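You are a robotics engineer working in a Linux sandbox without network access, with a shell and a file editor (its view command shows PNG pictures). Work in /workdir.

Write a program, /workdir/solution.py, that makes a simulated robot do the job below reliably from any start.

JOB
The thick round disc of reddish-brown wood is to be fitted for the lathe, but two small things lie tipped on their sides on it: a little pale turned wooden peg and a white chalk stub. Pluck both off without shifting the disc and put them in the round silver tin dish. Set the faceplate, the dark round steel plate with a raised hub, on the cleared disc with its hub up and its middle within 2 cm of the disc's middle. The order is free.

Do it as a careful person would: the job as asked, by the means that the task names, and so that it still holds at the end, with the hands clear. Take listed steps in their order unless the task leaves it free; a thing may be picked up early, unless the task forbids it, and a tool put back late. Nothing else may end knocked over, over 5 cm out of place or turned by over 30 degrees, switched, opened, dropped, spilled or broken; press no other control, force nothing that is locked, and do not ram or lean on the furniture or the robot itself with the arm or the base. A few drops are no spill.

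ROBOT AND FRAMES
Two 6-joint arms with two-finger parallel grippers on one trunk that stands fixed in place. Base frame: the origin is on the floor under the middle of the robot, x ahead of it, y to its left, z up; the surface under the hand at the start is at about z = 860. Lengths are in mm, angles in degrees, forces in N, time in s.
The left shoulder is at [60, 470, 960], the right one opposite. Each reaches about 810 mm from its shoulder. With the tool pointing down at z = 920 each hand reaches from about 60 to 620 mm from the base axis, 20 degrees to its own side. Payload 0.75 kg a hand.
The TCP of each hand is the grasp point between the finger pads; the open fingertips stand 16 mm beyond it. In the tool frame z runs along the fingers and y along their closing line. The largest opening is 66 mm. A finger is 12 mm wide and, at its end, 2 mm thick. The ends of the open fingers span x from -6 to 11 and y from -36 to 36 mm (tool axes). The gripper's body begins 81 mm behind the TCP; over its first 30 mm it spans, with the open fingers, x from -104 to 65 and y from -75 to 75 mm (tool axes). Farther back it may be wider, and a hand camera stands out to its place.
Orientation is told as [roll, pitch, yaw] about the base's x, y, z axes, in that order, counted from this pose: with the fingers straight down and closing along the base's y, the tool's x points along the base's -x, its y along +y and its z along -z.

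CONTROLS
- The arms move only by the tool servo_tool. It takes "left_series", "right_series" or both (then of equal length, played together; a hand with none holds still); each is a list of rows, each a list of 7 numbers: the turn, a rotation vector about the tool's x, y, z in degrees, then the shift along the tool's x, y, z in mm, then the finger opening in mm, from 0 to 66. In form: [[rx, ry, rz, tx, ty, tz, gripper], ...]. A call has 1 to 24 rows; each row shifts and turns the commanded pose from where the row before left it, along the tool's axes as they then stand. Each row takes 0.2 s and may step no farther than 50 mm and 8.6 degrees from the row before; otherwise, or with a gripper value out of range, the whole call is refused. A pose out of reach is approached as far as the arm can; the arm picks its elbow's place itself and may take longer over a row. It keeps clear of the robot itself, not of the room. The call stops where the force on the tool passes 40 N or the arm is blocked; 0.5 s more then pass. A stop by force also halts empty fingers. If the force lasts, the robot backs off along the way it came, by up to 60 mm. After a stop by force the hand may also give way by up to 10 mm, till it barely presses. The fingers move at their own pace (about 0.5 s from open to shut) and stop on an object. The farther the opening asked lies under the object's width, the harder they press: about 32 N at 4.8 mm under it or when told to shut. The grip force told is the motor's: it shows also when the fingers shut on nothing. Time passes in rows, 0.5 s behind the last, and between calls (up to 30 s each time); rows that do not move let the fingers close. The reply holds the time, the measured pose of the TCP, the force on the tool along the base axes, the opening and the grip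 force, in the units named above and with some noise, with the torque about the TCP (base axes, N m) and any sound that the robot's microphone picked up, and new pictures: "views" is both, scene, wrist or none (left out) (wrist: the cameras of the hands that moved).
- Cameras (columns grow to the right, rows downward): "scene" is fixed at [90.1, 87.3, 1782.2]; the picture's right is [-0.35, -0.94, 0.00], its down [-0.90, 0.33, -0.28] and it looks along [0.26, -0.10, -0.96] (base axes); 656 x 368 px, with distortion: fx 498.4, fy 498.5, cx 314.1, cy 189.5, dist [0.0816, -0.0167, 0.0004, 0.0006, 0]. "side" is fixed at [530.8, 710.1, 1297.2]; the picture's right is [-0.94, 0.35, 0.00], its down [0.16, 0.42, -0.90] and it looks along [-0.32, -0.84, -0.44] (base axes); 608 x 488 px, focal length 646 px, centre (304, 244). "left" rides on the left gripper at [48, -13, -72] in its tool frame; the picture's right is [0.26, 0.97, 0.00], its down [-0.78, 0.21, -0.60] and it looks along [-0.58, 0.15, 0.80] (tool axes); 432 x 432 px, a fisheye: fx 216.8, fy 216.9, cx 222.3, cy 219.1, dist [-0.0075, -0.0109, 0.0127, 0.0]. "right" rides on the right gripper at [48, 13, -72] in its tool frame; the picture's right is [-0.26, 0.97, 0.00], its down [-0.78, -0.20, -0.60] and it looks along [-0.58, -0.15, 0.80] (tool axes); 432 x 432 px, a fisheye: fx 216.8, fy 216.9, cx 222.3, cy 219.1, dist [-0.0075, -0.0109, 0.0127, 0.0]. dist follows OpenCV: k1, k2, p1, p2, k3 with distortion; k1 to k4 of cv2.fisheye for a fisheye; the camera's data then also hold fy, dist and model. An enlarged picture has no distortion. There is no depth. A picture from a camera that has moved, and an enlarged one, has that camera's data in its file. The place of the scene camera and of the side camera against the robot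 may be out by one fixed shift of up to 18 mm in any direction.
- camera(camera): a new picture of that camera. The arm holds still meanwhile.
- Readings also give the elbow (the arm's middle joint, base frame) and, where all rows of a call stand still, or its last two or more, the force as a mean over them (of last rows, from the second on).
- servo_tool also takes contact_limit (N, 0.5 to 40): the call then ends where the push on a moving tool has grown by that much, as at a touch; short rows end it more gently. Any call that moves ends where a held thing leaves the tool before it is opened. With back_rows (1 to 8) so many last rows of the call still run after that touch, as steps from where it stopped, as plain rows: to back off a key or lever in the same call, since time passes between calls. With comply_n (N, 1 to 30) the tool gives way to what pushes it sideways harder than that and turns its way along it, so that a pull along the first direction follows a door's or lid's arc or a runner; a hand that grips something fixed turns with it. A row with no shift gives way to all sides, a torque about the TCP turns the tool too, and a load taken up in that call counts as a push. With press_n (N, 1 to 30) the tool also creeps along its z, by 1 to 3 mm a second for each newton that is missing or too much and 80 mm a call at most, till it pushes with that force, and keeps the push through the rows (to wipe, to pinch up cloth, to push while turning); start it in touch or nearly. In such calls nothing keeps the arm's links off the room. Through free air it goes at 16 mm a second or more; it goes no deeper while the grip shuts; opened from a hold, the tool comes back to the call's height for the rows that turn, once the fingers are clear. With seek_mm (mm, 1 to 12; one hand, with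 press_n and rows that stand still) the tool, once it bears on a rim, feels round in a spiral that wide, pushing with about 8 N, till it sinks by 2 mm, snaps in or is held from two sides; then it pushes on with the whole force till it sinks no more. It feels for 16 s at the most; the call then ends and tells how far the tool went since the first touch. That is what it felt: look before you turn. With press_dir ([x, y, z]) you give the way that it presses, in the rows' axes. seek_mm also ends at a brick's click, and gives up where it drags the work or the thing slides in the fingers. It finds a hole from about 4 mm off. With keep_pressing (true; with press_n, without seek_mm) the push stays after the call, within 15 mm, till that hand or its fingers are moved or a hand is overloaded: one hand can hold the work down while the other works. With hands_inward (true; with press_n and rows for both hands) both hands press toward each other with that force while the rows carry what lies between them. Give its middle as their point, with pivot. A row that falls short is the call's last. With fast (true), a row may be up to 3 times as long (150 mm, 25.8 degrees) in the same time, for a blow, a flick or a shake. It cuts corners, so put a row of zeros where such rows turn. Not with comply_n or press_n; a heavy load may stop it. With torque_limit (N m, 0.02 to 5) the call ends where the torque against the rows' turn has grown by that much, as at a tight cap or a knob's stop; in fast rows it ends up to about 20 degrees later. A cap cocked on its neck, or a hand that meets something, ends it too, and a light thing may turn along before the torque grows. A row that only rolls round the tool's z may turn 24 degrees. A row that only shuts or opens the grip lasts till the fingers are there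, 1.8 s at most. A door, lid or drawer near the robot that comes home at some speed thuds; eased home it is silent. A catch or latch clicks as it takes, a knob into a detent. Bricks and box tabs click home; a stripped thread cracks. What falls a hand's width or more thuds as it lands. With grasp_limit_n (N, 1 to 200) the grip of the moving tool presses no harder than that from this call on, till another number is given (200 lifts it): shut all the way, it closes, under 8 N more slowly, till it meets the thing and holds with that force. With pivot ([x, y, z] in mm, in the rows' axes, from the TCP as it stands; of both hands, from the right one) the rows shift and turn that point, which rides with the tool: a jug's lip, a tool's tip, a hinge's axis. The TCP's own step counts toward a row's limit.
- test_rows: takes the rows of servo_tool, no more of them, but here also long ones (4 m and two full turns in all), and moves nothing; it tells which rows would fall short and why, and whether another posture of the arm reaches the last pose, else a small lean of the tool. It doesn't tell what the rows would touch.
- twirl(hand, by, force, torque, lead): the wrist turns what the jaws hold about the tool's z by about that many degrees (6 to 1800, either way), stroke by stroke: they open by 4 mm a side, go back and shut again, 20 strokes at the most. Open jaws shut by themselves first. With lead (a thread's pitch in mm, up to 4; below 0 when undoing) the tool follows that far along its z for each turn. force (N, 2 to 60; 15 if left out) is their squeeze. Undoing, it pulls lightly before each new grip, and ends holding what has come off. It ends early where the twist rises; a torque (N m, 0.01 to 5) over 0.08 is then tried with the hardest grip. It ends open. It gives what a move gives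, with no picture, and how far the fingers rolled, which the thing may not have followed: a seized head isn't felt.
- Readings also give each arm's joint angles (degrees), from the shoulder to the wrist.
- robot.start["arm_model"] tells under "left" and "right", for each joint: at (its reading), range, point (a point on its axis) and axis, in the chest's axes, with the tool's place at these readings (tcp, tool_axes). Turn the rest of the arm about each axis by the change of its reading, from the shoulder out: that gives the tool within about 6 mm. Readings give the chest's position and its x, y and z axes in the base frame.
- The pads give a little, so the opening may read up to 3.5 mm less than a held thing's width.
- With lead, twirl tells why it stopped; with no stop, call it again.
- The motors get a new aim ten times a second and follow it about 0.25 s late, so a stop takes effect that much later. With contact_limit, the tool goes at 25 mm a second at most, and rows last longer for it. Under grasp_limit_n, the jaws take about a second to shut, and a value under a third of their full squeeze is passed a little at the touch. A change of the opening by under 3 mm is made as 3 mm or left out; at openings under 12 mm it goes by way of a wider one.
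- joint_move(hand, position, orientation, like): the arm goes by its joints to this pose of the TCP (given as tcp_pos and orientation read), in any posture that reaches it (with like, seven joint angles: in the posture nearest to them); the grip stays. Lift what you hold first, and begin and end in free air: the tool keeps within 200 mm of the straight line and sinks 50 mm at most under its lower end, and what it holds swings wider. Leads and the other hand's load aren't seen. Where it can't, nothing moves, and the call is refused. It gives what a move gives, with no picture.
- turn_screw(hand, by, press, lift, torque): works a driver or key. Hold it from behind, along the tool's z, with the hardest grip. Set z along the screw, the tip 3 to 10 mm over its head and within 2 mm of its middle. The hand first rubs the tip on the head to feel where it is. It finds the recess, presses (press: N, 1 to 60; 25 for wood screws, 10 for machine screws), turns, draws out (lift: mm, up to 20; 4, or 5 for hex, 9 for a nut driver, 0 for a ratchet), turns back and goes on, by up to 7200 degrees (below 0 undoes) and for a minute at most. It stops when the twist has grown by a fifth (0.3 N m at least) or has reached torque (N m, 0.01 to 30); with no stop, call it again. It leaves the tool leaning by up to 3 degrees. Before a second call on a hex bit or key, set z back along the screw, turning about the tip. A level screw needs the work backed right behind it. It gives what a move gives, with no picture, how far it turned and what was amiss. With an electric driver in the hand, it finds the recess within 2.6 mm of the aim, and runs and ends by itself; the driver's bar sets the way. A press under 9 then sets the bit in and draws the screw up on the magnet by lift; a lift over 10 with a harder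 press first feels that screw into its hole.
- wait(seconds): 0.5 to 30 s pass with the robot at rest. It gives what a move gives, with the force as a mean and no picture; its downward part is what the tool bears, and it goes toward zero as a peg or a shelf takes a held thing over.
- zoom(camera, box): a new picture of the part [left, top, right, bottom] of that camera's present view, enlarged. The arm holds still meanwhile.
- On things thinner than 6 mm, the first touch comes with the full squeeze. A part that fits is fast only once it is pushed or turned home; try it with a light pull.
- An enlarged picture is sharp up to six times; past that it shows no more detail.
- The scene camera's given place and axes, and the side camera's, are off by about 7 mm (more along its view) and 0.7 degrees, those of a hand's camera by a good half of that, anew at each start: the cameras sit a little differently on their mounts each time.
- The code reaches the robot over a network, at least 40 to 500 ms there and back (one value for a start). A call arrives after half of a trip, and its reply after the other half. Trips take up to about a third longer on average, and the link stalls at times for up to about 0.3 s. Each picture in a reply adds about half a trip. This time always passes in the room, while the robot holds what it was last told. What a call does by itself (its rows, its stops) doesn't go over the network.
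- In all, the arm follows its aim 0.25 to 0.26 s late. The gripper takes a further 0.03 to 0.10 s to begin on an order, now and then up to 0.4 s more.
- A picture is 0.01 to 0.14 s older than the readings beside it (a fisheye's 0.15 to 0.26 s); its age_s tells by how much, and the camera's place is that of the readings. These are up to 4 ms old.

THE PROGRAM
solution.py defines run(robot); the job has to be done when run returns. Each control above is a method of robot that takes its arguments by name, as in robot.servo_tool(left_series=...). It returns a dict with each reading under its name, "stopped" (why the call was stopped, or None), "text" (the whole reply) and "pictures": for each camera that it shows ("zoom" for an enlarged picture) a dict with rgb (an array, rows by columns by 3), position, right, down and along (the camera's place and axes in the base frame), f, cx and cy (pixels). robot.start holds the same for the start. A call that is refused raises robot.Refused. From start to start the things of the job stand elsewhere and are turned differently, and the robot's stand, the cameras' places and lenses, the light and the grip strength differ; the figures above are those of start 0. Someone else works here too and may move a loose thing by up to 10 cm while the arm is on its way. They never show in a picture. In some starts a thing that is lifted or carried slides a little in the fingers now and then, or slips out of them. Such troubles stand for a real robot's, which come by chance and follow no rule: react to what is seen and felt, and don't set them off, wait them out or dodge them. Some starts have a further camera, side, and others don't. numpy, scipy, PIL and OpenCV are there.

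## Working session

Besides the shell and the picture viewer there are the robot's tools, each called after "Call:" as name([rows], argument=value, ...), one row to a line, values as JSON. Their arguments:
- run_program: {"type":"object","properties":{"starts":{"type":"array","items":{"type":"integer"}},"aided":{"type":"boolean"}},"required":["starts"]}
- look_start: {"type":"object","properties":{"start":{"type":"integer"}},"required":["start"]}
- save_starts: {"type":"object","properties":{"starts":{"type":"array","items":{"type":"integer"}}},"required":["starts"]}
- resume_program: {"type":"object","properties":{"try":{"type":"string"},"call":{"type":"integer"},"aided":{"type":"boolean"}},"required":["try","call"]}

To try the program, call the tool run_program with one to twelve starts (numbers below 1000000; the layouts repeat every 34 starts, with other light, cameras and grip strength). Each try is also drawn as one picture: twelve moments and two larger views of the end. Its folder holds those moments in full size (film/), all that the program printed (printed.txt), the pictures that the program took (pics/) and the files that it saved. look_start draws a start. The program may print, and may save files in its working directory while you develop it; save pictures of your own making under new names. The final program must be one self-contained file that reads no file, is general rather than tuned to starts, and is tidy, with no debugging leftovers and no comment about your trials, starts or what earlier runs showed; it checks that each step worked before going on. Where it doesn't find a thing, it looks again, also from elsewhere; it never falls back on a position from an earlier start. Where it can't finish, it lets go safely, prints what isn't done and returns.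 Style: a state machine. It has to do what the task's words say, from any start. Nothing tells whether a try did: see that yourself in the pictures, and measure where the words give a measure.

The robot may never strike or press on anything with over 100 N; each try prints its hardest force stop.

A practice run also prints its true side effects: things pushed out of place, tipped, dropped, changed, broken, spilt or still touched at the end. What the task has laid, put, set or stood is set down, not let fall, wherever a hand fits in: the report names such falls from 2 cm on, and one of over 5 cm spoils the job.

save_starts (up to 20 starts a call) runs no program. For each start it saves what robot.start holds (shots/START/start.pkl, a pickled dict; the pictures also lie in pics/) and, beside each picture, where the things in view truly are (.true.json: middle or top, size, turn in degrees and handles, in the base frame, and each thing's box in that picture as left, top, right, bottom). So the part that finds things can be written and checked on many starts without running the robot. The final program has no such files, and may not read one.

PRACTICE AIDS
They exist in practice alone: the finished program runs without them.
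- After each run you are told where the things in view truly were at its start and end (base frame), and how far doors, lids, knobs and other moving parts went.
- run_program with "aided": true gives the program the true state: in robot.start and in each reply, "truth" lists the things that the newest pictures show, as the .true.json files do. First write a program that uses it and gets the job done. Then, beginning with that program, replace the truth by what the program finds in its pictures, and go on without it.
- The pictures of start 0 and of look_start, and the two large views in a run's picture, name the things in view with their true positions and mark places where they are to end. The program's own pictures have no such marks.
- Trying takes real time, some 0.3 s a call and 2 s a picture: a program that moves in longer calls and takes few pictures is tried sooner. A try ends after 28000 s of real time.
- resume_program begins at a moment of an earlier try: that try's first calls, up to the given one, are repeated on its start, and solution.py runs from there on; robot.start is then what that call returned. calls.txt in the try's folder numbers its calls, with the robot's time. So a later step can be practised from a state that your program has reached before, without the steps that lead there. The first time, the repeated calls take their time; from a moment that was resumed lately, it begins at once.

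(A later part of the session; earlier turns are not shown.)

Call:
run_program(starts=[105,139,112,113,114,115,116,117,118,119,120,121])

```text
start 105: the program ran to its end; ended at 134 s after 80 calls; force stops 0; side effects: none; picture: runs/021_start105/film.png
truly, at the start (base frame, mm): small turned peg middle [400.0, 99.0, 922.0], turned -90.0 degrees; tin dish middle [378.0, -211.0, 878.0], turned 79.0 degrees; chalk stub middle [335.0, 100.0, 920.0], turned -90.0 degrees; lathe faceplate middle [442.0, 382.0, 874.0], turned 18.0 degrees; cherry bowl blank middle [370.0, 100.0, 885.0], turned -90.0 degrees; speed dial middle [532.0, 494.0, 967.0], turned to 0.0 degrees (shut 0.0, open 270.0); lathe switch middle [537.0, 542.0, 965.0], turned to -16.0 degrees (shut -16.0, open 16.0); maple blank middle [600.0, 20.0, 880.0], turned 2.0 degrees; cherry blank middle [605.0, -55.0, 880.0], turned -3.0 degrees; pencil middle [600.0, -130.0, 864.0], turned -5.0 degrees; spindle gouge middle [711.0, 237.0, 877.0], turned -1.0 degrees; tailstock screw handwheel middle [649.0, 610.0, 1129.0], turned to -0.0 degrees (shut 0.0, open 360.0); sliding caliper middle [564.0, -280.0, 863.0], turned 90.0 degrees
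truly, at the end (base frame, mm): small turned peg middle [389.0, -214.0, 888.0], turned -70.0 degrees; tin dish middle [378.0, -211.0, 878.0], turned 79.0 degrees; chalk stub middle [362.0, -221.0, 874.0], turned -93.0 degrees; lathe faceplate middle [372.0, 99.0, 924.0], turned -25.0 degrees; cherry bowl blank middle [370.0, 100.0, 885.0], turned -90.0 degrees; speed dial middle [532.0, 494.0, 967.0], turned to 0.0 degrees (shut 0.0, open 270.0); lathe switch middle [537.0, 542.0, 965.0], turned to -16.0 degrees (shut -16.0, open 16.0); tailstock screw handwheel middle [649.0, 610.0, 1129.0], turned to -0.0 degrees (shut 0.0, open 360.0); caliper slider middle [556.0, -341.0, 864.0], slid to -0.0 (shut 0.0, open 120.0); clump of shavings before the tailstock middle [558.0, 678.0, 869.0], turned -90.0 degrees; sliding caliper middle [564.0, -280.0, 863.0], turned 90.0 degrees; tailstock middle [655.0, 717.0, 1068.0], slid to 0.0 (shut 0.0, open 200.0); tool rest base lever middle [554.0, 839.0, 1000.0], turned to -0.0 degrees (shut 0.0, open 60.0)
truly, parts that move: speed dial turns from 0 (shut) to 270 (open) degrees: 0 at the start, 0 to 0 on the way, 0 at the end; lathe switch turns from -16 (shut) to 16 (open) degrees: -16 at the start, -16 to -16 on the way, -16 at the end; tailstock screw handwheel turns from 0 (shut) to 360 (open) degrees: -0 at the start, -0 to -0 on the way, -0 at the end; tailstock slides from 0 (shut) to 200 (open) mm: 0 at the start, 0 to 0 on the way, 0 at the end; tool rest base lever turns from 0 (shut) to 60 (open) degrees: -0 at the start, -0 to -0 on the way, -0 at the end; caliper slider slides from 0 (shut) to 120 (open) mm: -0 at the start, -0 to -0 on the way, -0 at the end; tailstock lever turns from 0 (shut) to 60 (open) degrees: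 -0 at the start, -0 to -0 on the way, -0 at the end

start 139: the program ran to its end; ended at 139 s after 80 calls; force stops 0; side effects: none; picture: runs/021_start139/film.png
truly, at the start (base frame, mm): small turned peg middle [400.0, 99.0, 922.0], turned -90.0 degrees; tin dish middle [378.0, -211.0, 878.0], turned 79.0 degrees; chalk stub middle [335.0, 100.0, 920.0], turned -90.0 degrees; lathe faceplate middle [442.0, 382.0, 874.0], turned 18.0 degrees; cherry bowl blank middle [370.0, 100.0, 885.0], turned -90.0 degrees; cherry blank middle [605.0, -55.0, 880.0], turned -3.0 degrees; maple blank middle [600.0, 20.0, 880.0], turned 2.0 degrees; pencil middle [600.0, -130.0, 864.0], turned -5.0 degrees; speed dial middle [532.0, 494.0, 967.0], turned to 0.0 degrees (shut 0.0, open 270.0); spindle gouge middle [711.0, 237.0, 877.0], turned -1.0 degrees; sliding caliper middle [564.0, -280.0, 863.0], turned 90.0 degrees; lathe switch middle [538.0, 541.0, 965.0], turned to -16.0 degrees (shut -16.0, open 16.0); parting tool middle [711.0, 169.0, 877.0], turned 1.0 degrees
truly, at the end (base frame, mm): small turned peg middle [387.0, -216.0, 888.0], turned -79.0 degrees; tin dish middle [378.0, -211.0, 878.0], turned 79.0 degrees; chalk stub middle [362.0, -216.0, 874.0], turned -87.0 degrees; lathe faceplate middle [372.0, 98.0, 924.0], turned -25.0 degrees; cherry bowl blank middle [370.0, 100.0, 885.0], turned -90.0 degrees; speed dial middle [532.0, 494.0, 967.0], turned to 0.0 degrees (shut 0.0, open 270.0); lathe switch middle [538.0, 541.0, 965.0], turned to -16.0 degrees (shut -16.0, open 16.0); tailstock screw handwheel middle [650.0, 610.0, 1129.0], turned to -0.0 degrees (shut 0.0, open 360.0); caliper slider middle [555.0,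 -341.0, 864.0], slid to -0.0 (shut 0.0, open 120.0); clump of shavings before the tailstock middle [558.0, 678.0, 869.0], turned -90.0 degrees; sliding caliper middle [564.0, -280.0, 863.0], turned 90.0 degrees
truly, parts that move: speed dial turns from 0 (shut) to 270 (open) degrees: 0 at the start, 0 to 0 on the way, 0 at the end; lathe switch turns from -16 (shut) to 16 (open) degrees: -16 at the start, -16 to -16 on the way, -16 at the end; caliper slider slides from 0 (shut) to 120 (open) mm: -0 at the start, -0 to -0 on the way, -0 at the end; tailstock screw handwheel turns from 0 (shut) to 360 (open) degrees: -0 at the start, -0 to -0 on the way, -0 at the end; tailstock slides from 0 (shut) to 200 (open) mm: 0 at the start, 0 to 0 on the way, 0 at the end; tool rest base lever turns from 0 (shut) to 60 (open) degrees: -0 at the start, -0 to -0 on the way, -0 at the end; tool rest post lever turns from 0 (shut) to 70 (open) degrees: 0 at the start, 0 to 0 on the way, 0 at the end

start 112: the program ran to its end; ended at 153 s after 85 calls; force stops 0; side effects: none; picture: runs/021_start112/film.png
truly, at the start (base frame, mm): small turned peg middle [400.0, 49.0, 922.0], turned -90.0 degrees; tin dish middle [288.0, -137.0, 878.0], turned -165.0 degrees; chalk stub middle [335.0, 50.0, 920.0], turned -90.0 degrees; lathe faceplate middle [334.0, 365.0, 874.0], turned 163.0 degrees; cherry bowl blank middle [370.0, 50.0, 885.0], turned -90.0 degrees; maple blank middle [600.0, -30.0, 880.0], turned 2.0 degrees; speed dial middle [532.0, 444.0, 967.0], turned to 0.0 degrees (shut 0.0, open 270.0); cherry blank middle [605.0, -105.0, 880.0], turned -3.0 degrees; pencil middle [600.0, -180.0, 864.0], turned -5.0 degrees; lathe switch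 middle [538.0, 491.0, 965.0], turned to -16.0 degrees (shut -16.0, open 16.0); sliding caliper middle [564.0, -330.0, 863.0], turned 90.0 degrees; spindle gouge middle [711.0, 187.0, 877.0], turned -1.0 degrees
truly, at the end (base frame, mm): small turned peg middle [292.0, -143.0, 888.0], turned -94.0 degrees; tin dish middle [286.0, -137.0, 878.0], turned -165.0 degrees; chalk stub middle [271.0, -138.0, 874.0], turned -86.0 degrees; lathe faceplate middle [370.0, 50.0, 924.0], turned 122.0 degrees; cherry bowl blank middle [370.0, 50.0, 885.0], turned -90.0 degrees; lathe switch middle [538.0, 491.0, 965.0], turned to -16.0 degrees (shut -16.0, open 16.0); speed dial middle [532.0, 444.0, 967.0], turned to 0.0 degrees (shut 0.0, open 270.0); caliper slider middle [555.0, -391.0, 864.0], slid to -0.0 (shut 0.0, open 120.0); clump of shavings before the tailstock middle [558.0, 628.0, 869.0], turned -90.0 degrees; tailstock screw handwheel middle [650.0, 560.0, 1129.0], turned to -0.0 degrees (shut 0.0, open 360.0); sliding caliper middle [564.0, -330.0, 863.0], turned 90.0 degrees; tool rest base lever middle [554.0, 789.0, 1000.0], turned to -0.0 degrees (shut 0.0, open 60.0); tailstock middle [655.0, 666.0, 1068.0], slid to 0.0 (shut 0.0, open 200.0); half-inch copper pipe middle [615.0, -345.0, 868.0], turned -89.0 degrees; clump of shavings on the lathe bed by the tailstoc middle [619.0, 759.0, 1014.0], turned -90.0 degrees
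truly, parts that move: speed dial turns from 0 (shut) to 270 (open) degrees: 0 at the start, 0 to 0 on the way, 0 at the end; lathe switch turns from -16 (shut) to 16 (open) degrees: -16 at the start, -16 to -16 on the way, -16 at the end; caliper slider slides from 0 (shut) to 120 (open) mm: -0 at the start, -0 to -0 on the way, -0 at the end; tailstock screw handwheel turns from 0 (shut) to 360 (open) degrees: -0 at the start, -0 to -0 on the way, -0 at the end; tool rest base lever turns from 0 (shut) to 60 (open) degrees: -0 at the start, -0 to -0 on the way, -0 at the end; tailstock slides from 0 (shut) to 200 (open) mm: 0 at the start, 0 to 0 on the way, 0 at the end; tool rest post lever turns from 0 (shut) to 70 (open) degrees: 0 at the start, 0 to 0 on the way, 0 at the end
In state reach: the faceplate has moved

start 113: the program ran to its end; ended at 161 s after 86 calls; force stops 0; side effects: none; picture: runs/021_start113/film.png
truly, at the start (base frame, mm): small turned peg middle [400.0, -1.0, 922.0], turned -90.0 degrees; tin dish middle [422.0, -162.0, 878.0], turned 15.0 degrees; chalk stub middle [335.0, 0.0, 920.0], turned -90.0 degrees; lathe faceplate middle [356.0, 284.0, 874.0], turned -62.0 degrees; cherry bowl blank middle [370.0, 0.0, 885.0], turned -90.0 degrees; speed dial middle [532.0, 394.0, 967.0], turned to 0.0 degrees (shut 0.0, open 270.0); lathe switch middle [538.0, 441.0, 965.0], turned to -16.0 degrees (shut -16.0, open 16.0); maple blank middle [600.0, -80.0, 880.0], turned 2.0 degrees; cherry blank middle [605.0, -155.0, 880.0], turned -3.0 degrees; pencil middle [600.0, -230.0, 864.0], turned -5.0 degrees; spindle gouge middle [711.0, 137.0, 877.0], turned -1.0 degrees
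truly, at the end (base frame, mm): small turned peg middle [431.0, -166.0, 888.0], turned -73.0 degrees; tin dish middle [422.0, -162.0, 878.0], turned 15.0 degrees; chalk stub middle [405.0, -171.0, 874.0], turned -87.0 degrees; lathe faceplate middle [371.0, 0.0, 924.0], turned -114.0 degrees; cherry bowl blank middle [370.0, 0.0, 885.0], turned -90.0 degrees; lathe switch middle [538.0, 441.0, 965.0], turned to -16.0 degrees (shut -16.0, open 16.0); speed dial middle [532.0, 394.0, 967.0], turned to 0.0 degrees (shut 0.0, open 270.0); caliper slider middle [555.0, -441.0, 864.0], slid to -0.0 (shut 0.0, open 120.0); clump of shavings before the tailstock middle [558.0, 578.0, 869.0], turned -90.0 degrees; sliding caliper middle [564.0, -380.0, 863.0], turned 90.0 degrees; tailstock screw handwheel middle [650.0, 510.0, 1129.0], turned to -0.0 degrees (shut 0.0, open 360.0); tool rest base lever middle [554.0, 739.0, 1000.0], turned to -0.0 degrees (shut 0.0, open 60.0); tool rest post lever middle [587.0, 726.0, 1060.0], turned to 0.0 degrees (shut 0.0, open 70.0); tailstock middle [655.0, 616.0, 1068.0], slid to 0.0 (shut 0.0, open 200.0); clump of shavings on the lathe bed by the tailstoc middle [619.0, 709.0, 1014.0], turned -90.0 degrees; tool rest middle [601.0, 754.0, 1104.0], turned to -0.0 degrees (shut -60.0, open 60.0)
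truly, parts that move: speed dial turns from 0 (shut) to 270 (open) degrees: 0 at the start, 0 to 0 on the way, 0 at the end; lathe switch turns from -16 (shut) to 16 (open) degrees: -16 at the start, -16 to -16 on the way, -16 at the end; caliper slider slides from 0 (shut) to 120 (open) mm: -0 at the start, -0 to -0 on the way, -0 at the end; tailstock screw handwheel turns from 0 (shut) to 360 (open) degrees: -0 at the start, -0 to -0 on the way, -0 at the end; tool rest base lever turns from 0 (shut) to 60 (open) degrees: -0 at the start, -0 to -0 on the way, -0 at the end; tool rest post lever turns from 0 (shut) to 70 (open) degrees: 0 at the start, 0 to 0 on the way, 0 at the end; tailstock slides from 0 (shut) to 200 (open) mm: 0 at the start, 0 to 0 on the way, 0 at the end; tool rest turns from -60 (shut) to 60 (open) degrees: -0 at the start, -0 to -0 on the way, -0 at the end
In state reach: the faceplate has moved

start 114: the program ran to its end; ended at 131 s after 79 calls; force stops 0; side effects: none; picture: runs/021_start114/film.png
truly, at the start (base frame, mm): small turned peg middle [400.0, -1.0, 922.0], turned -90.0 degrees; tin dish middle [286.0, -221.0, 878.0], turned -154.0 degrees; chalk stub middle [335.0, 0.0, 920.0], turned -90.0 degrees; lathe faceplate middle [383.0, 323.0, 874.0], turned 105.0 degrees; cherry bowl blank middle [370.0, 0.0, 885.0], turned -90.0 degrees; speed dial middle [532.0, 394.0, 967.0], turned to 0.0 degrees (shut 0.0, open 270.0); lathe switch middle [537.0, 442.0, 965.0], turned to -16.0 degrees (shut -16.0, open 16.0); maple blank middle [600.0, -80.0, 880.0], turned 2.0 degrees; cherry blank middle [605.0, -155.0, 880.0], turned -3.0 degrees; pencil middle [600.0, -230.0, 864.0], turned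 -5.0 degrees; spindle gouge middle [711.0, 137.0, 877.0], turned -1.0 degrees; parting tool middle [711.0, 69.0, 877.0], turned 1.0 degrees
truly, at the end (base frame, mm): small turned peg middle [295.0, -226.0, 888.0], turned -80.0 degrees; tin dish middle [286.0, -221.0, 878.0], turned -154.0 degrees; chalk stub middle [271.0, -228.0, 874.0], turned -84.0 degrees; lathe faceplate middle [370.0, -1.0, 924.0], turned 58.0 degrees; cherry bowl blank middle [370.0, 0.0, 885.0], turned -90.0 degrees; lathe switch middle [537.0, 442.0, 965.0], turned to -16.0 degrees (shut -16.0, open 16.0); speed dial middle [532.0, 394.0, 967.0], turned to 0.0 degrees (shut 0.0, open 270.0); caliper slider middle [556.0, -441.0, 864.0], slid to -0.0 (shut 0.0, open 120.0); sliding caliper middle [564.0, -380.0, 863.0], turned 90.0 degrees; clump of shavings before the tailstock middle [558.0, 578.0, 869.0], turned -90.0 degrees; half-inch copper pipe middle [615.0, -395.0, 868.0], turned -89.0 degrees
truly, parts that move: speed dial turns from 0 (shut) to 270 (open) degrees: 0 at the start, 0 to 0 on the way, 0 at the end; lathe switch turns from -16 (shut) to 16 (open) degrees: -16 at the start, -16 to -16 on the way, -16 at the end; caliper slider slides from 0 (shut) to 120 (open) mm: -0 at the start, -0 to -0 on the way, -0 at the end; tool rest base lever turns from 0 (shut) to 60 (open) degrees: -0 at the start, -0 to -0 on the way, -0 at the end; tailstock screw handwheel turns from 0 (shut) to 360 (open) degrees: -0 at the start, -0 to -0 on the way, -0 at the end; tailstock slides from 0 (shut) to 200 (open) mm: 0 at the start, 0 to 0 on the way, 0 at the end; tool rest base slides from 0 (shut) to 30 (open) mm: 0 at the start, 0 to 0 on the way, 0 at the end; tool rest post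 lever turns from 0 (shut) to 70 (open) degrees: 0 at the start, 0 to 0 on the way, 0 at the end

start 115: the program ran to its end; ended at 143 s after 85 calls; force stops 0; side effects: none; picture: runs/021_start115/film.png
truly, at the start (base frame, mm): small turned peg middle [400.0, 49.0, 922.0], turned -90.0 degrees; tin dish middle [399.0, -198.0, 878.0], turned -158.0 degrees; chalk stub middle [335.0, 50.0, 920.0], turned -90.0 degrees; lathe faceplate middle [354.0, 202.0, 874.0], turned 71.0 degrees; cherry bowl blank middle [370.0, 50.0, 885.0], turned -90.0 degrees; maple blank middle [600.0, -30.0, 880.0], turned 2.0 degrees; cherry blank middle [605.0, -105.0, 880.0], turned -3.0 degrees; pencil middle [600.0, -180.0, 864.0], turned -5.0 degrees; speed dial middle [532.0, 444.0, 967.0], turned to 0.0 degrees (shut 0.0, open 270.0); sliding caliper middle [564.0, -330.0, 863.0], turned 90.0 degrees
truly, at the end (base frame, mm): small turned peg middle [409.0, -202.0, 888.0], turned -75.0 degrees; tin dish middle [399.0, -198.0, 878.0], turned -158.0 degrees; chalk stub middle [381.0, -204.0, 874.0], turned -82.0 degrees; lathe faceplate middle [371.0, 49.0, 924.0], turned 34.0 degrees; cherry bowl blank middle [370.0, 50.0, 885.0], turned -90.0 degrees; speed dial middle [532.0, 444.0, 967.0], turned to 0.0 degrees (shut 0.0, open 270.0); lathe switch middle [537.0, 492.0, 965.0], turned to -16.0 degrees (shut -16.0, open 16.0); caliper slider middle [556.0, -391.0, 864.0], slid to -0.0 (shut 0.0, open 120.0); sliding caliper middle [564.0, -330.0, 863.0], turned 90.0 degrees; half-inch copper pipe middle [615.0, -345.0, 868.0], turned -89.0 degrees
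truly, parts that move: speed dial turns from 0 (shut) to 270 (open) degrees: 0 at the start, 0 to 0 on the way, 0 at the end; caliper slider slides from 0 (shut) to 120 (open) mm: -0 at the start, -0 to -0 on the way, -0 at the end; lathe switch turns from -16 (shut) to 16 (open) degrees: -16 at the start, -16 to -16 on the way, -16 at the end; tailstock slides from 0 (shut) to 200 (open) mm: 0 at the start, 0 to 0 on the way, 0 at the end; tailstock screw handwheel turns from 0 (shut) to 360 (open) degrees: -0 at the start, -0 to -0 on the way, -0 at the end; tool rest base lever turns from 0 (shut) to 60 (open) degrees: -0 at the start, -0 to -0 on the way, -0 at the end; tool rest post lever turns from 0 (shut) to 70 (open) degrees: 0 at the start, 0 to 0 on the way, 0 at the end; tool rest turns from -60 (shut) to 60 (open) degrees: -0 at the start, -0 to -0 on the way, -0 at the end
In state reach: the faceplate has moved

start 116: the program ran to its end; ended at 146 s after 85 calls; force stops 0; side effects: none; picture: runs/021_start116/film.png
truly, at the start (base frame, mm): small turned peg middle [400.0, 49.0, 922.0], turned -90.0 degrees; tin dish middle [311.0, -200.0, 878.0], turned -97.0 degrees; chalk stub middle [335.0, 50.0, 920.0], turned -90.0 degrees; lathe faceplate middle [358.0, 351.0, 874.0], turned 40.0 degrees; cherry bowl blank middle [370.0, 50.0, 885.0], turned -90.0 degrees; speed dial middle [532.0, 444.0, 967.0], turned to 0.0 degrees (shut 0.0, open 270.0); cherry blank middle [605.0, -105.0, 880.0], turned -3.0 degrees; maple blank middle [600.0, -30.0, 880.0], turned 2.0 degrees; lathe switch middle [538.0, 491.0, 965.0], turned to -16.0 degrees (shut -16.0, open 16.0); pencil middle [600.0, -180.0, 864.0], turned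 -5.0 degrees; spindle gouge middle [711.0, 187.0, 877.0], turned -1.0 degrees; parting tool middle [711.0, 119.0, 877.0], turned 1.0 degrees
truly, at the end (base frame, mm): small turned peg middle [319.0, -207.0, 888.0], turned -89.0 degrees; tin dish middle [311.0, -200.0, 878.0], turned -97.0 degrees; chalk stub middle [297.0, -203.0, 874.0], turned -81.0 degrees; lathe faceplate middle [369.0, 47.0, 924.0], turned -19.0 degrees; cherry bowl blank middle [370.0, 50.0, 885.0], turned -90.0 degrees; speed dial middle [532.0, 444.0, 967.0], turned to 0.0 degrees (shut 0.0, open 270.0); lathe switch middle [538.0, 491.0, 965.0], turned to -16.0 degrees (shut -16.0, open 16.0); caliper slider middle [555.0, -391.0, 864.0], slid to -0.0 (shut 0.0, open 120.0); clump of shavings before the tailstock middle [558.0, 628.0, 869.0], turned -90.0 degrees; sliding caliper middle [564.0, -330.0, 863.0], turned 90.0 degrees; half-inch copper pipe middle [615.0, -345.0, 868.0], turned -89.0 degrees
truly, parts that move: speed dial turns from 0 (shut) to 270 (open) degrees: 0 at the start, 0 to 0 on the way, 0 at the end; lathe switch turns from -16 (shut) to 16 (open) degrees: -16 at the start, -16 to -16 on the way, -16 at the end; tailstock slides from 0 (shut) to 200 (open) mm: 0 at the start, 0 to 0 on the way, 0 at the end; tailstock screw handwheel turns from 0 (shut) to 360 (open) degrees: -0 at the start, -0 to -0 on the way, -0 at the end; tool rest base lever turns from 0 (shut) to 60 (open) degrees: -0 at the start, -0 to -0 on the way, -0 at the end; tool rest post lever turns from 0 (shut) to 70 (open) degrees: 0 at the start, 0 to 0 on the way, 0 at the end; caliper slider slides from 0 (shut) to 120 (open) mm: -0 at the start, -0 to -0 on the way, -0 at the end;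 tailstock lever turns from 0 (shut) to 60 (open) degrees: -0 at the start, -0 to -0 on the way, -0 at the end
In state reach: the faceplate has moved

start 117: the program ran to its end; ended at 133 s after 78 calls; force stops 0; side effects: none; picture: runs/021_start117/film.png
truly, at the start (base frame, mm): small turned peg middle [400.0, -1.0, 922.0], turned -90.0 degrees; tin dish middle [275.0, -230.0, 878.0], turned -108.0 degrees; chalk stub middle [335.0, 0.0, 920.0], turned -90.0 degrees; lathe faceplate middle [419.0, 140.0, 874.0], turned 156.0 degrees; cherry bowl blank middle [370.0, 0.0, 885.0], turned -90.0 degrees; cherry blank middle [605.0, -155.0, 880.0], turned -3.0 degrees; pencil middle [600.0, -230.0, 864.0], turned -5.0 degrees; maple blank middle [600.0, -80.0, 880.0], turned 2.0 degrees; speed dial middle [532.0, 394.0, 967.0], turned to 0.0 degrees (shut 0.0, open 270.0); sliding caliper middle [564.0, -380.0, 863.0], turned 90.0 degrees; caliper slider middle [555.0, -441.0, 864.0], slid to -0.0 (shut 0.0, open 120.0); lathe switch middle [538.0, 441.0, 965.0], turned to -16.0 degrees (shut -16.0, open 16.0); half-inch copper pipe middle [615.0, -395.0, 868.0], turned -89.0 degrees
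truly, at the end (base frame, mm): small turned peg middle [282.0, -236.0, 888.0], turned -91.0 degrees; tin dish middle [275.0, -230.0, 878.0], turned -108.0 degrees; chalk stub middle [260.0, -233.0, 874.0], turned -81.0 degrees; lathe faceplate middle [369.0, -1.0, 924.0], turned 115.0 degrees; cherry bowl blank middle [370.0, 0.0, 885.0], turned -90.0 degrees; lathe switch middle [538.0, 441.0, 965.0], turned to -16.0 degrees (shut -16.0, open 16.0); speed dial middle [532.0, 394.0, 967.0], turned to 0.0 degrees (shut 0.0, open 270.0); caliper slider middle [555.0, -441.0, 864.0], slid to -0.0 (shut 0.0, open 120.0); sliding caliper middle [564.0, -380.0, 863.0], turned 90.0 degrees; clump of shavings before the tailstock middle [558.0, 578.0, 869.0], turned -90.0 degrees; half-inch copper pipe middle [615.0, -395.0, 868.0], turned -89.0 degrees; clump of shavings before the tool rest middle [545.0, 788.0, 868.0], turned -90.0 degrees
truly, parts that move: speed dial turns from 0 (shut) to 270 (open) degrees: 0 at the start, 0 to 0 on the way, 0 at the end; caliper slider slides from 0 (shut) to 120 (open) mm: -0 at the start, -0 to -0 on the way, -0 at the end; lathe switch turns from -16 (shut) to 16 (open) degrees: -16 at the start, -16 to -16 on the way, -16 at the end; tailstock slides from 0 (shut) to 200 (open) mm: 0 at the start, 0 to 0 on the way, 0 at the end; tool rest base slides from 0 (shut) to 30 (open) mm: 0 at the start, 0 to 0 on the way, 0 at the end; tailstock screw handwheel turns from 0 (shut) to 360 (open) degrees: -0 at the start, -0 to -0 on the way, -0 at the end; tool rest base lever turns from 0 (shut) to 60 (open) degrees: -0 at the start, -0 to -0 on the way, -0 at the end; tool rest post lever turns from 0 (shut) to 70 (open) degrees: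 0 at the start, 0 to 0 on the way, 0 at the end

start 118: the program ran to its end; ended at 125 s after 78 calls; force stops 0; side effects: none; picture: runs/021_start118/film.png
truly, at the start (base frame, mm): small turned peg middle [400.0, -1.0, 922.0], turned -90.0 degrees; tin dish middle [431.0, -175.0, 878.0], turned 12.0 degrees; chalk stub middle [335.0, 0.0, 920.0], turned -90.0 degrees; lathe faceplate middle [332.0, 136.0, 874.0], turned 161.0 degrees; cherry bowl blank middle [370.0, 0.0, 885.0], turned -90.0 degrees; maple blank middle [600.0, -80.0, 880.0], turned 2.0 degrees; cherry blank middle [605.0, -155.0, 880.0], turned -3.0 degrees; pencil middle [600.0, -230.0, 864.0], turned -5.0 degrees; speed dial middle [532.0, 394.0, 967.0], turned to 0.0 degrees (shut 0.0, open 270.0)
truly, at the end (base frame, mm): small turned peg middle [437.0, -183.0, 888.0], turned -104.0 degrees; tin dish middle [431.0, -175.0, 878.0], turned 12.0 degrees; chalk stub middle [417.0, -172.0, 874.0], turned -87.0 degrees; lathe faceplate middle [371.0, 1.0, 924.0], turned 120.0 degrees; cherry bowl blank middle [370.0, 0.0, 885.0], turned -90.0 degrees; lathe switch middle [537.0, 442.0, 965.0], turned to -16.0 degrees (shut -16.0, open 16.0); speed dial middle [532.0, 394.0, 967.0], turned to 0.0 degrees (shut 0.0, open 270.0); clump of shavings before the tailstock middle [558.0, 578.0, 869.0], turned -90.0 degrees; caliper slider middle [556.0, -441.0, 864.0], slid to -0.0 (shut 0.0, open 120.0); tailstock screw handwheel middle [649.0, 510.0, 1129.0], turned to -0.0 degrees (shut 0.0, open 360.0); sliding caliper middle [564.0, -380.0, 863.0], turned 90.0 degrees; tool rest base lever middle [554.0, 739.0, 1000.0], turned to -0.0 degrees (shut 0.0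, open 60.0); tailstock middle [655.0, 617.0, 1068.0], slid to 0.0 (shut 0.0, open 200.0); clump of shavings on the lathe bed by the tailstoc middle [619.0, 709.0, 1014.0], turned -90.0 degrees; half-inch copper pipe middle [615.0, -395.0, 868.0], turned -89.0 degrees; tool rest base middle [628.0, 759.0, 1029.0], slid to 0.0 (shut 0.0, open 30.0)
truly, parts that move: speed dial turns from 0 (shut) to 270 (open) degrees: 0 at the start, 0 to 0 on the way, 0 at the end; lathe switch turns from -16 (shut) to 16 (open) degrees: -16 at the start, -16 to -16 on the way, -16 at the end; tool rest base lever turns from 0 (shut) to 60 (open) degrees: -0 at the start, -0 to -0 on the way, -0 at the end; tailstock screw handwheel turns from 0 (shut) to 360 (open) degrees: -0 at the start, -0 to -0 on the way, -0 at the end; tool rest post lever turns from 0 (shut) to 70 (open) degrees: 0 at the start, 0 to 0 on the way, 0 at the end; tailstock slides from 0 (shut) to 200 (open) mm: 0 at the start, 0 to 0 on the way, 0 at the end; tool rest turns from -60 (shut) to 60 (open) degrees: -0 at the start, -0 to -0 on the way, -0 at the end; tool rest post slides from 0 (shut) to 22 (open) mm: -0 at the start, -0 to -0 on the way, -0 at the end

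start 119: the program ran to its end; ended at 129 s after 77 calls; force stops 0; side effects: none; picture: runs/021_start119/film.png
truly, at the start (base frame, mm): small turned peg middle [400.0, -51.0, 922.0], turned -90.0 degrees; tin dish middle [321.0, -217.0, 878.0], turned 84.0 degrees; chalk stub middle [335.0, -50.0, 920.0], turned -90.0 degrees; lathe faceplate middle [299.0, 189.0, 874.0], turned -118.0 degrees; cherry bowl blank middle [370.0, -50.0, 885.0], turned -90.0 degrees; maple blank middle [600.0, -130.0, 880.0], turned 2.0 degrees; cherry blank middle [605.0, -205.0, 880.0], turned -3.0 degrees; pencil middle [600.0, -280.0, 864.0], turned -5.0 degrees; sliding caliper middle [564.0, -430.0, 863.0], turned 90.0 degrees; spindle gouge middle [711.0, 87.0, 877.0], turned -1.0 degrees
truly, at the end (base frame, mm): small turned peg middle [330.0, -223.0, 888.0], turned -86.0 degrees; tin dish middle [321.0, -217.0, 878.0], turned 84.0 degrees; chalk stub middle [307.0, -221.0, 874.0], turned -83.0 degrees; lathe faceplate middle [371.0, -51.0, 924.0], turned -159.0 degrees; cherry bowl blank middle [370.0, -50.0, 885.0], turned -90.0 degrees; caliper slider middle [556.0, -491.0, 864.0], slid to -0.0 (shut 0.0, open 120.0); sliding caliper middle [564.0, -430.0, 863.0], turned 90.0 degrees; half-inch copper pipe middle [615.0, -445.0, 868.0], turned -89.0 degrees; pencil middle [600.0, -280.0, 864.0], turned -5.0 degrees
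truly, parts that move: caliper slider slides from 0 (shut) to 120 (open) mm: -0 at the start, -0 to -0 on the way, -0 at the end; tailstock slides from 0 (shut) to 200 (open) mm: 0 at the start, 0 to 0 on the way, 0 at the end; lathe switch turns from -16 (shut) to 16 (open) degrees: -16 at the start, -16 to -16 on the way, -16 at the end; speed dial turns from 0 (shut) to 270 (open) degrees: 0 at the start, 0 to 0 on the way, 0 at the end; tool rest base lever turns from 0 (shut) to 60 (open) degrees: -0 at the start, -0 to -0 on the way, -0 at the end; tool rest post lever turns from 0 (shut) to 70 (open) degrees: 0 at the start, 0 to 0 on the way, 0 at the end; tailstock screw handwheel turns from 0 (shut) to 360 (open) degrees: -0 at the start, -0 to -0 on the way, -0 at the end; tool rest turns from -60 (shut) to 60 (open) degrees: -0 at the start, -0 to -0 on the way, -0 at the end

start 120: the program ran to its end; ended at 159 s after 83 calls; force stops 0; side effects: none; picture: runs/021_start120/film.png
truly, at the start (base frame, mm): small turned peg middle [400.0, -1.0, 922.0], turned -90.0 degrees; tin dish middle [385.0, -241.0, 878.0], turned -84.0 degrees; chalk stub middle [335.0, 0.0, 920.0], turned -90.0 degrees; lathe faceplate middle [346.0, 266.0, 874.0], turned -14.0 degrees; cherry bowl blank middle [370.0, 0.0, 885.0], turned -90.0 degrees; maple blank middle [600.0, -80.0, 880.0], turned 2.0 degrees; cherry blank middle [605.0, -155.0, 880.0], turned -3.0 degrees; speed dial middle [532.0, 394.0, 967.0], turned to 0.0 degrees (shut 0.0, open 270.0); pencil middle [600.0, -230.0, 864.0], turned -5.0 degrees; lathe switch middle [538.0, 441.0, 965.0], turned to -16.0 degrees (shut -16.0, open 16.0)
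truly, at the end (base frame, mm): small turned peg middle [388.0, -248.0, 888.0], turned -109.0 degrees; tin dish middle [383.0, -241.0, 878.0], turned -84.0 degrees; chalk stub middle [369.0, -238.0, 874.0], turned -94.0 degrees; lathe faceplate middle [369.0, -2.0, 924.0], turned -59.0 degrees; cherry bowl blank middle [370.0, 0.0, 885.0], turned -90.0 degrees; lathe switch middle [538.0, 441.0, 965.0], turned to -16.0 degrees (shut -16.0, open 16.0); speed dial middle [532.0, 394.0, 967.0], turned to 0.0 degrees (shut 0.0, open 270.0); caliper slider middle [555.0, -441.0, 864.0], slid to -0.0 (shut 0.0, open 120.0); clump of shavings before the tailstock middle [558.0, 578.0, 869.0], turned -90.0 degrees; sliding caliper middle [564.0, -380.0, 863.0], turned 90.0 degrees; half-inch copper pipe middle [615.0, -395.0, 868.0], turned -89.0 degrees
truly, parts that move: speed dial turns from 0 (shut) to 270 (open) degrees: 0 at the start, 0 to 0 on the way, 0 at the end; lathe switch turns from -16 (shut) to 16 (open) degrees: -16 at the start, -16 to -16 on the way, -16 at the end; tool rest post lever turns from 0 (shut) to 70 (open) degrees: 0 at the start, 0 to 0 on the way, 0 at the end; tailstock slides from 0 (shut) to 200 (open) mm: 0 at the start, 0 to 0 on the way, 0 at the end; tool rest base slides from 0 (shut) to 30 (open) mm: 0 at the start, 0 to 0 on the way, 0 at the end; tailstock screw handwheel turns from 0 (shut) to 360 (open) degrees: -0 at the start, -0 to -0 on the way, -0 at the end; tool rest base lever turns from 0 (shut) to 60 (open) degrees: -0 at the start, -0 to -0 on the way, -0 at the end; caliper slider slides from 0 (shut) to 120 (open) mm: -0 at the start, -0 to -0 on the way, -0 at the end
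In state reach: the faceplate has moved

start 121: the program ran to its end; ended at 128 s after 78 calls; force stops 0; side effects: none; picture: runs/021_start121/film.png
truly, at the start (base frame, mm): small turned peg middle [400.0, -1.0, 922.0], turned -90.0 degrees; tin dish middle [293.0, -206.0, 878.0], turned 53.0 degrees; chalk stub middle [335.0, 0.0, 920.0], turned -90.0 degrees; lathe faceplate middle [432.0, 306.0, 874.0], turned 82.0 degrees; cherry bowl blank middle [370.0, 0.0, 885.0], turned -90.0 degrees; maple blank middle [600.0, -80.0, 880.0], turned 2.0 degrees; cherry blank middle [605.0, -155.0, 880.0], turned -3.0 degrees; speed dial middle [532.0, 394.0, 967.0], turned to 0.0 degrees (shut 0.0, open 270.0); pencil middle [600.0, -230.0, 864.0], turned -5.0 degrees
truly, at the end (base frame, mm): small turned peg middle [302.0, -210.0, 888.0], turned -76.0 degrees; tin dish middle [293.0, -206.0, 878.0], turned 53.0 degrees; chalk stub middle [277.0, -212.0, 874.0], turned -78.0 degrees; lathe faceplate middle [371.0, 0.0, 924.0], turned 21.0 degrees; cherry bowl blank middle [370.0, 0.0, 885.0], turned -90.0 degrees; lathe switch middle [537.0, 442.0, 965.0], turned to -16.0 degrees (shut -16.0, open 16.0); speed dial middle [532.0, 394.0, 967.0], turned to 0.0 degrees (shut 0.0, open 270.0); caliper slider middle [556.0, -441.0, 864.0], slid to -0.0 (shut 0.0, open 120.0); sliding caliper middle [564.0, -380.0, 863.0], turned 90.0 degrees; clump of shavings before the tailstock middle [558.0, 578.0, 869.0], turned -90.0 degrees; tool rest base lever middle [554.0, 739.0, 1000.0], turned to -0.0 degrees (shut 0.0, open 60.0); tool rest post lever middle [587.0, 726.0, 1060.0], turned to 0.0 degrees (shut 0.0, open 70.0); half-inch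 copper pipe middle [615.0, -395.0, 868.0], turned -89.0 degrees; tool rest base middle [628.0, 759.0, 1029.0], slid to 0.0 (shut 0.0, open 30.0); clump of shavings before the tool rest middle [545.0, 788.0, 868.0], turned -90.0 degrees
truly, parts that move: speed dial turns from 0 (shut) to 270 (open) degrees: 0 at the start, 0 to 0 on the way, 0 at the end; lathe switch turns from -16 (shut) to 16 (open) degrees: -16 at the start, -16 to -16 on the way, -16 at the end; tool rest base lever turns from 0 (shut) to 60 (open) degrees: -0 at the start, -0 to -0 on the way, -0 at the end; tool rest post lever turns from 0 (shut) to 70 (open) degrees: 0 at the start, 0 to 0 on the way, 0 at the end; tailstock slides from 0 (shut) to 200 (open) mm: 0 at the start, 0 to 0 on the way, 0 at the end; tool rest base slides from 0 (shut) to 30 (open) mm: 0 at the start, 0 to 0 on the way, 0 at the end; tailstock screw handwheel turns from 0 (shut) to 360 (open) degrees: -0 at the start, -0 to -0 on the way, -0 at the end; tool rest turns from -60 (shut) to 60 (open) degrees: -0 at the start, -0 to -0 on the way, -0 at the end
```

```bash
cd /workdir && cp dev/sol.py dev/sol_v4.py && python3 dev/stats.py '021_*' | head -60; ls runs/017_start101; cat runs/017_start101/printed.txt; tail -15 runs/017_start101/calls.txt | cut -c1-200
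```

```text
021_start112 reach:faceplate !! In state reach: the faceplate has moved
021_start113 reach:faceplate !! In state reach: the faceplate has moved
021_start115 reach:faceplate !! In state reach: the faceplate has moved
021_start116 reach:faceplate !! In state reach: the faceplate has moved
021_start120 reach:faceplate !! In state reach: the faceplate has moved
MISSV lower:chalk 12 min [-1.6 -2.2 -1.6  1.2  0.4  5.3] max [1.8 1.5 1.3 3.  3.  7.3]
MISSV lower:faceplate 12 min [ -2.2  -0.3  -6.8  -1.6 -20.8  -0.7] max [ 1.2  2.5 -3.2 14.4  0.7 10.1]
MISSV lower:peg 12 min [-1.8 -1.2 -0.6  0.8  1.1  5.3] max [1.  0.9 0.7 3.5 3.2 8. ]
MISSV reach:chalk 12 min [ -1.   -0.7  -1.9 -12.2 -24.5  -3.4] max [2.2 1.5 1.8 3.  4.8 7.9]
MISSV reach:faceplate 13 min [ -1.5  -2.3  -2.5 -11.6  -1.8   1.2] max [1.  1.1 1.7 3.5 5.9 7.4]
MISSV reach:peg 13 min [ -2.   -1.7  -1.9 -16.5 -23.4  -2.6] max [ 1.2  0.6  3.5 18.2 26.7  6.3]
OFF chalk max xy 13.4 z -23.2 -21.3
OFF faceplate max xy 2.9 z 6.9 7.2
OFF peg max xy 11.3 z -6.9 -3.1
carry:chalk dish                       n= 12 sup min 0.91 (start139) med 0.95 seen min 0.64
carry:faceplate disc                   n= 12 sup min 0.87 (start139) med 0.97 seen min 0.46
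carry:peg dish                         n= 12 sup min 0.92 (start115) med 0.97 seen min 0.33
confirm:chalk chalk on dish            n= 12 sup min 0.74 (start117) med 0.79 seen min 0.74
confirm:chalk dish                     n= 12 sup min 0.81 (start117) med 0.91 seen min 0.83
confirm:faceplate disc                 n= 12 sup min 0.90 (start105) med 0.94 seen min 0.90
confirm:faceplate faceplate on disc    n= 12 sup min 0.77 (start121) med 0.83 seen min 0.68
confirm:peg dish                       n= 12 sup min 0.77 (start115) med 0.89 seen min 0.83
confirm:peg peg on dish                n= 12 sup min 0.83 (start139) med 0.93 seen min 0.83
find:chalk chalk on disc               n= 12 sup min 0.80 (start116) med 0.83 seen min 0.80
find:chalk disc                        n= 24 sup min 0.90 (start115) med 0.94 seen min 0.88
find:chalk peg on disc                 n= 12 sup min 0.82 (start105) med 0.90 seen min 0.82
find:faceplate faceplate               n= 12 sup min 0.90 (start139) med 0.93 seen min 0.83
find:peg disc                          n= 12 sup min 0.92 (start119) med 0.97 seen min 0.92
find:peg peg on disc                   n= 12 sup min 0.86 (start105) med 0.91 seen min 0.86
lower:chalk dish                       n= 24 sup min 0.86 (start117) med 0.95 seen min 0.54
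lower:faceplate disc                   n= 24 sup min 0.93 (start116) med 0.98 seen min 0.47
lower:peg dish                         n= 24 sup min 0.83 (start121) med 0.93 seen min 0.29
reach:chalk chalk on disc              n= 36 sup min 0.81 (start120) med 0.86 seen min 0.81
reach:chalk disc                       n= 36 sup min 0.72 (start105) med 0.95 seen min 0.50
reach:faceplate faceplate              n= 45 sup min 0.79 (start121) med 0.97 seen min 0.47
reach:peg disc                         n= 36 sup min 0.78 (start117) med 0.90 seen min 0.36
reach:peg peg on disc                  n= 36 sup min 0.68 (start139) med 0.86 seen min 0.68
calls.txt
film
film.png
pics
printed.txt
solution.py
In state reach: the faceplate has moved
In state reach: the faceplate has moved
In state carry: stopped in row 10 (left hand): the held thing left the tool; the commanded pose is now the measured one
The faceplate is nowhere to be seen.
Not done: the faceplate was not seen in its place at the disc.
108 168.3 s servo_tool
109 170.1 s servo_tool
110 173.5 s servo_tool
111 174.3 s servo_tool
112 176.8 s servo_tool
113 177.6 s servo_tool
114 180.2 s servo_tool
115 181.0 s servo_tool
116 183.2 s servo_tool
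117 184.0 s servo_tool
118 186.6 s servo_tool
119 187.4 s servo_tool
120 189.7 s servo_tool
121 190.5 s servo_tool
122 192.5 s servo_tool
```

View /workdir/runs/021_start139/film.png

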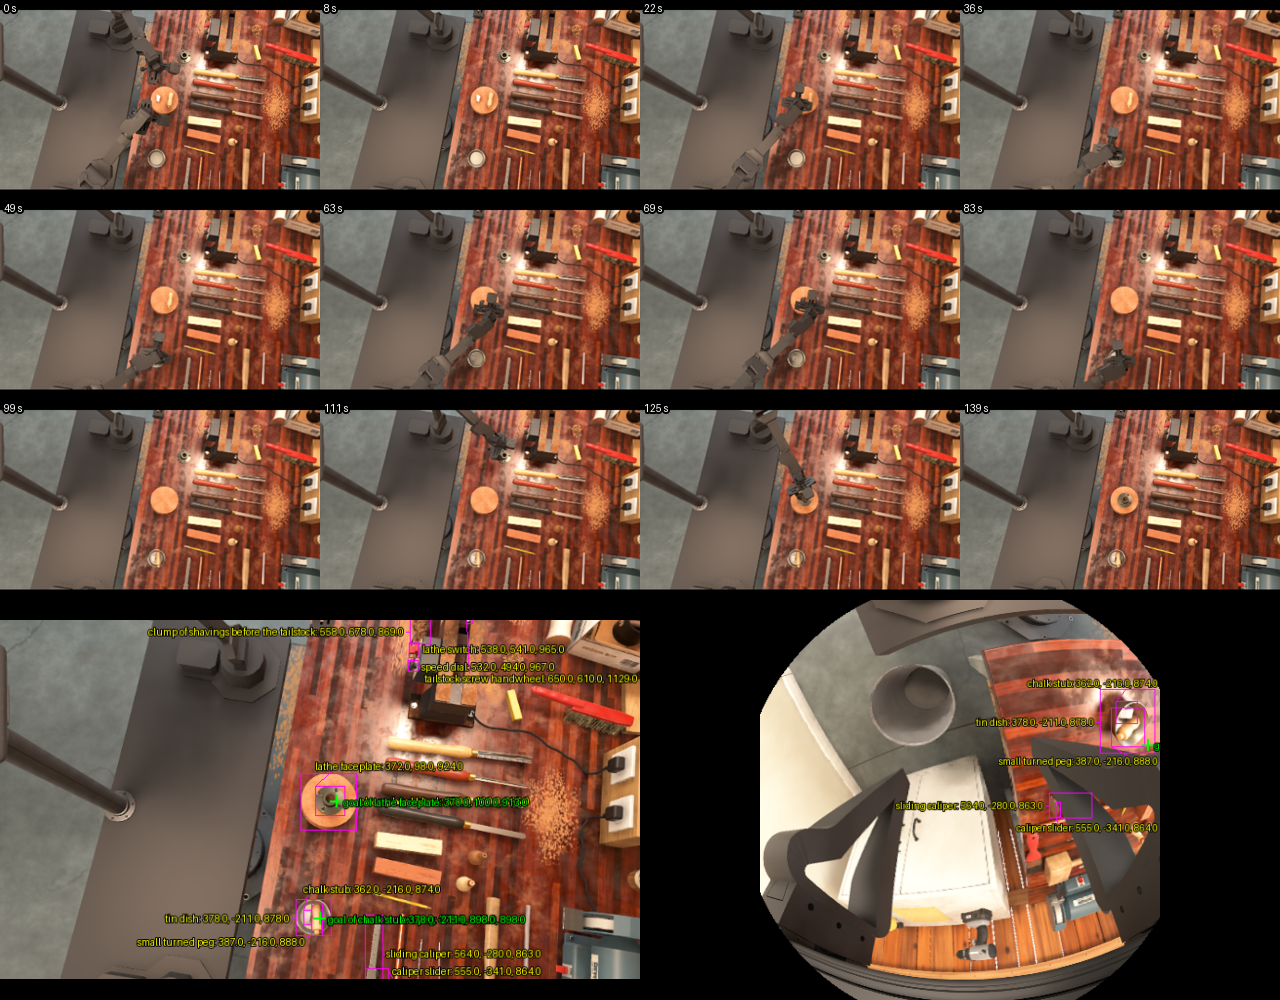

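```bash
cd /workdir && cat dev/x_wrap.py | head -90; grep -n "faceplate" runs/021_start121/trace.txt | cut -c1-220 | tail -22
```

```text
# ======== development logging only ========
import pickle, time, copy, traceback
np.set_printoptions(suppress=True,precision=1,linewidth=200)
_LOG=[]; _OUT=[]
_NAMES={'cherry bowl blank':'disc','tin dish':'dish','lathe faceplate':'faceplate','small turned peg':'peg','chalk stub':'chalk'}
_T={}
_print=print
def print(*a):
    _print(*[str(x)[:140] for x in a]); _OUT.append('!! '+' '.join(str(x) for x in a))
def _note(*a): _OUT.append('  '+' '.join(str(x) for x in a))
class _Robot:
    def __init__(s,r): s.r=r; s.start=r.start; s.Refused=r.Refused; s.n=0; s.see(r.start)
    def see(s,rep):
        for t in rep.get('truth') or []:
            n=_NAMES.get(t['name'])
            if n and 'centre' in t:
                c=np.array(t['centre'])
                if n in _T and np.linalg.norm(_T[n]-c)>2 and not (_JOB and _JOB[0].hand.load and _JOB[0].hand.load.name==n): _note('TRUE',n,_T[n],'->',c,t.get('yaw'))
                _T[n]=c
    def __getattr__(s,k):
        f=getattr(s.r,k)
        def g(**kw):
            rep=f(**kw); s.n+=1; s.see(rep)
            if rep.get('stopped'): _note('call',s.n,'STOP',rep['stopped'][:250])
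            for key in rep:
                if 'sound' in key and rep[key]: _note('call',s.n,'SOUND',rep[key])
            return rep
        return g
_JOB=[]
def _wrap(cls,name,after=None,before=None):
    f=getattr(cls,name)
    def g(self,*a,**k):
        if before: before(self,*a)
        r=f(self,*a,**k)
        if after: after(self,r,*a)
        return r
    g.__name__=name; setattr(cls,name,g)
def _look(h,v):
    if not _JOB: return
    j=_JOB[0]
    _LOG.append(dict(call=j.robot.n,hand=h.name,pic=h.reading['pictures'][h.name],position=v.position.copy(),axes=v.axes.copy(),usable=v.usable.copy(),stance=(h.stance.place,h.stance.frame),width=h.width,bench=h.bench,
        load=h.load and h.load.name,load_pose=h.load and (h.load_pose.place,h.load_pose.frame),known={t.name:(p.place,p.frame) for t,p in j.scene.known.items()},lies_on={t.name:b and b.name for t,b in j.scene.lies_on.items()},truth=h.reading.get('truth'),state=j.state_name))
_wrap(Hand,'present_view',_look)
def _ss(sc,s,h,v,t,*a):
    n=_JOB[0].robot.n
    if not s: return _note(n,'MISS',t.name)
    p=sc.known[t].place
    _note(n,'see',t.name,f'{s.support:.2f}/{s.seen:.2f}',p,'d',(p-_T[t.name])[:2] if t.name in _T else '',f'bench {h.bench:.1f} w {h.width:.1f}','lv',turn_vector(h.level)[:2])
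def _ml(sc,s,h,v,t,b,*a,**k):
    n=_JOB[0].robot.n
    if not s: return _note(n,'MISS',t.name,'on',b and b.name)
    _note(n,'see',t.name,f'{s.support:.2f}/{s.seen:.2f}','on',b and b.name,s.place,'d',(s.place-_T[t.name])[:2] if t.name in _T else '',f'az {s.azimuth:.0f}','off',s.place-sc.known[b].place if b else '')
_wrap(Scene,'sight_standing',_ss); _wrap(Scene,'match_lying',_ml)
def _ld0(h,v): h._lp=h.load_pose
def _ld(h,s,v):
    if h.load is not CHALK: _note('load',s and f'{s.support:.2f}/{s.seen:.2f}','shift',h.load_pose.place-h._lp.place,'axis',(h.load_pose.frame[:,2 if h.load is PLATE else 0])*57.3,'was',(h._lp.frame[:,2 if h.load is PLATE else 0])*57.3)
_wrap(Hand,'measure_load',_ld,_ld0)
def _pg(j,r): g=r[1]; _note('plan',r[0].name,f'az {facing(g.frame):.0f} lean {np.degrees(np.arccos(-g.frame[2,2])):.0f} side {np.degrees(np.arcsin(g.frame[2,1])):.0f} along {g.along} open {g.opening}')
_wrap(Job,'plan_grasp',_pg)
def _go(h,r,*poses):
    if h._free is False: _note('miss',poses[-1].place-h.pose.place,'F',h.read('wrist_force'),f'az {facing(h.stance.frame):.0f} lean {np.degrees(np.arccos(-h.stance.frame[2,2])):.0f}')
_go0=Hand.go
def _go1(h,*p,**k):
    h._free=k.get('free',True); _go0(h,*p,**k); _go(h,None,*p)
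Hand.go=_go1
for _n in 'survey choose find search reach grasp carry lower release confirm recover give_up finish'.split():
    def _b(j,_n=_n): j.state_name=_n; _OUT.append(f"[{j.robot.n}] {_n} {j.thing and j.thing.name} {j.hand.name} t={j.hand.reading['clock']:.0f} w={j.hand.width:.1f}")
    if hasattr(Job,_n): _wrap(Job,_n,before=_b)
def run(robot):
    try:
        j=Job(_Robot(robot)); _JOB.append(j); j.run()
    except Exception:
        _OUT.append(traceback.format_exc()); raise
    finally:
        pickle.dump(_LOG,open('log.pkl','wb')); open('trace.txt','w').write('\n'.join(_OUT)+'\n')
56:[55] find faceplate left t=7 w=66.1
57:  57 see faceplate 0.92/0.96 [431.  309.9 866.5] d  bench 859.0 w 66.1 lv [ 1.5 -4. ]
58:[57] reach faceplate left t=95 w=66.1
60:  59 see faceplate 0.79/0.98 [431.2 316.9 862.6] d  bench 855.1 w 66.1 lv [ 1.2 -3.9]
61:  61 see faceplate 0.95/0.94 [432.3 318.1 863.1] d  bench 855.6 w 66.1 lv [ 1.6 -3.8]
63:  64 see faceplate 1.00/0.75 [432.8 317.9 863.2] d  bench 855.7 w 66.1 lv [ 1.7 -3.4]
64:[64] grasp faceplate left t=104 w=66.1
65:[65] carry faceplate left t=106 w=37.0
68:[68] lower faceplate left t=113 w=37.0
74:[73] release faceplate left t=119 w=37.0
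75:[76] confirm faceplate left t=124 w=66.1
77:  77 see faceplate 0.77/0.68 on disc [376.1  11.  916.4] d  az -63 off [0.5 0.6 7. ]
78:[77] choose faceplate left t=124 w=66.1
79:[77] finish faceplate left t=124 w=66.1
```

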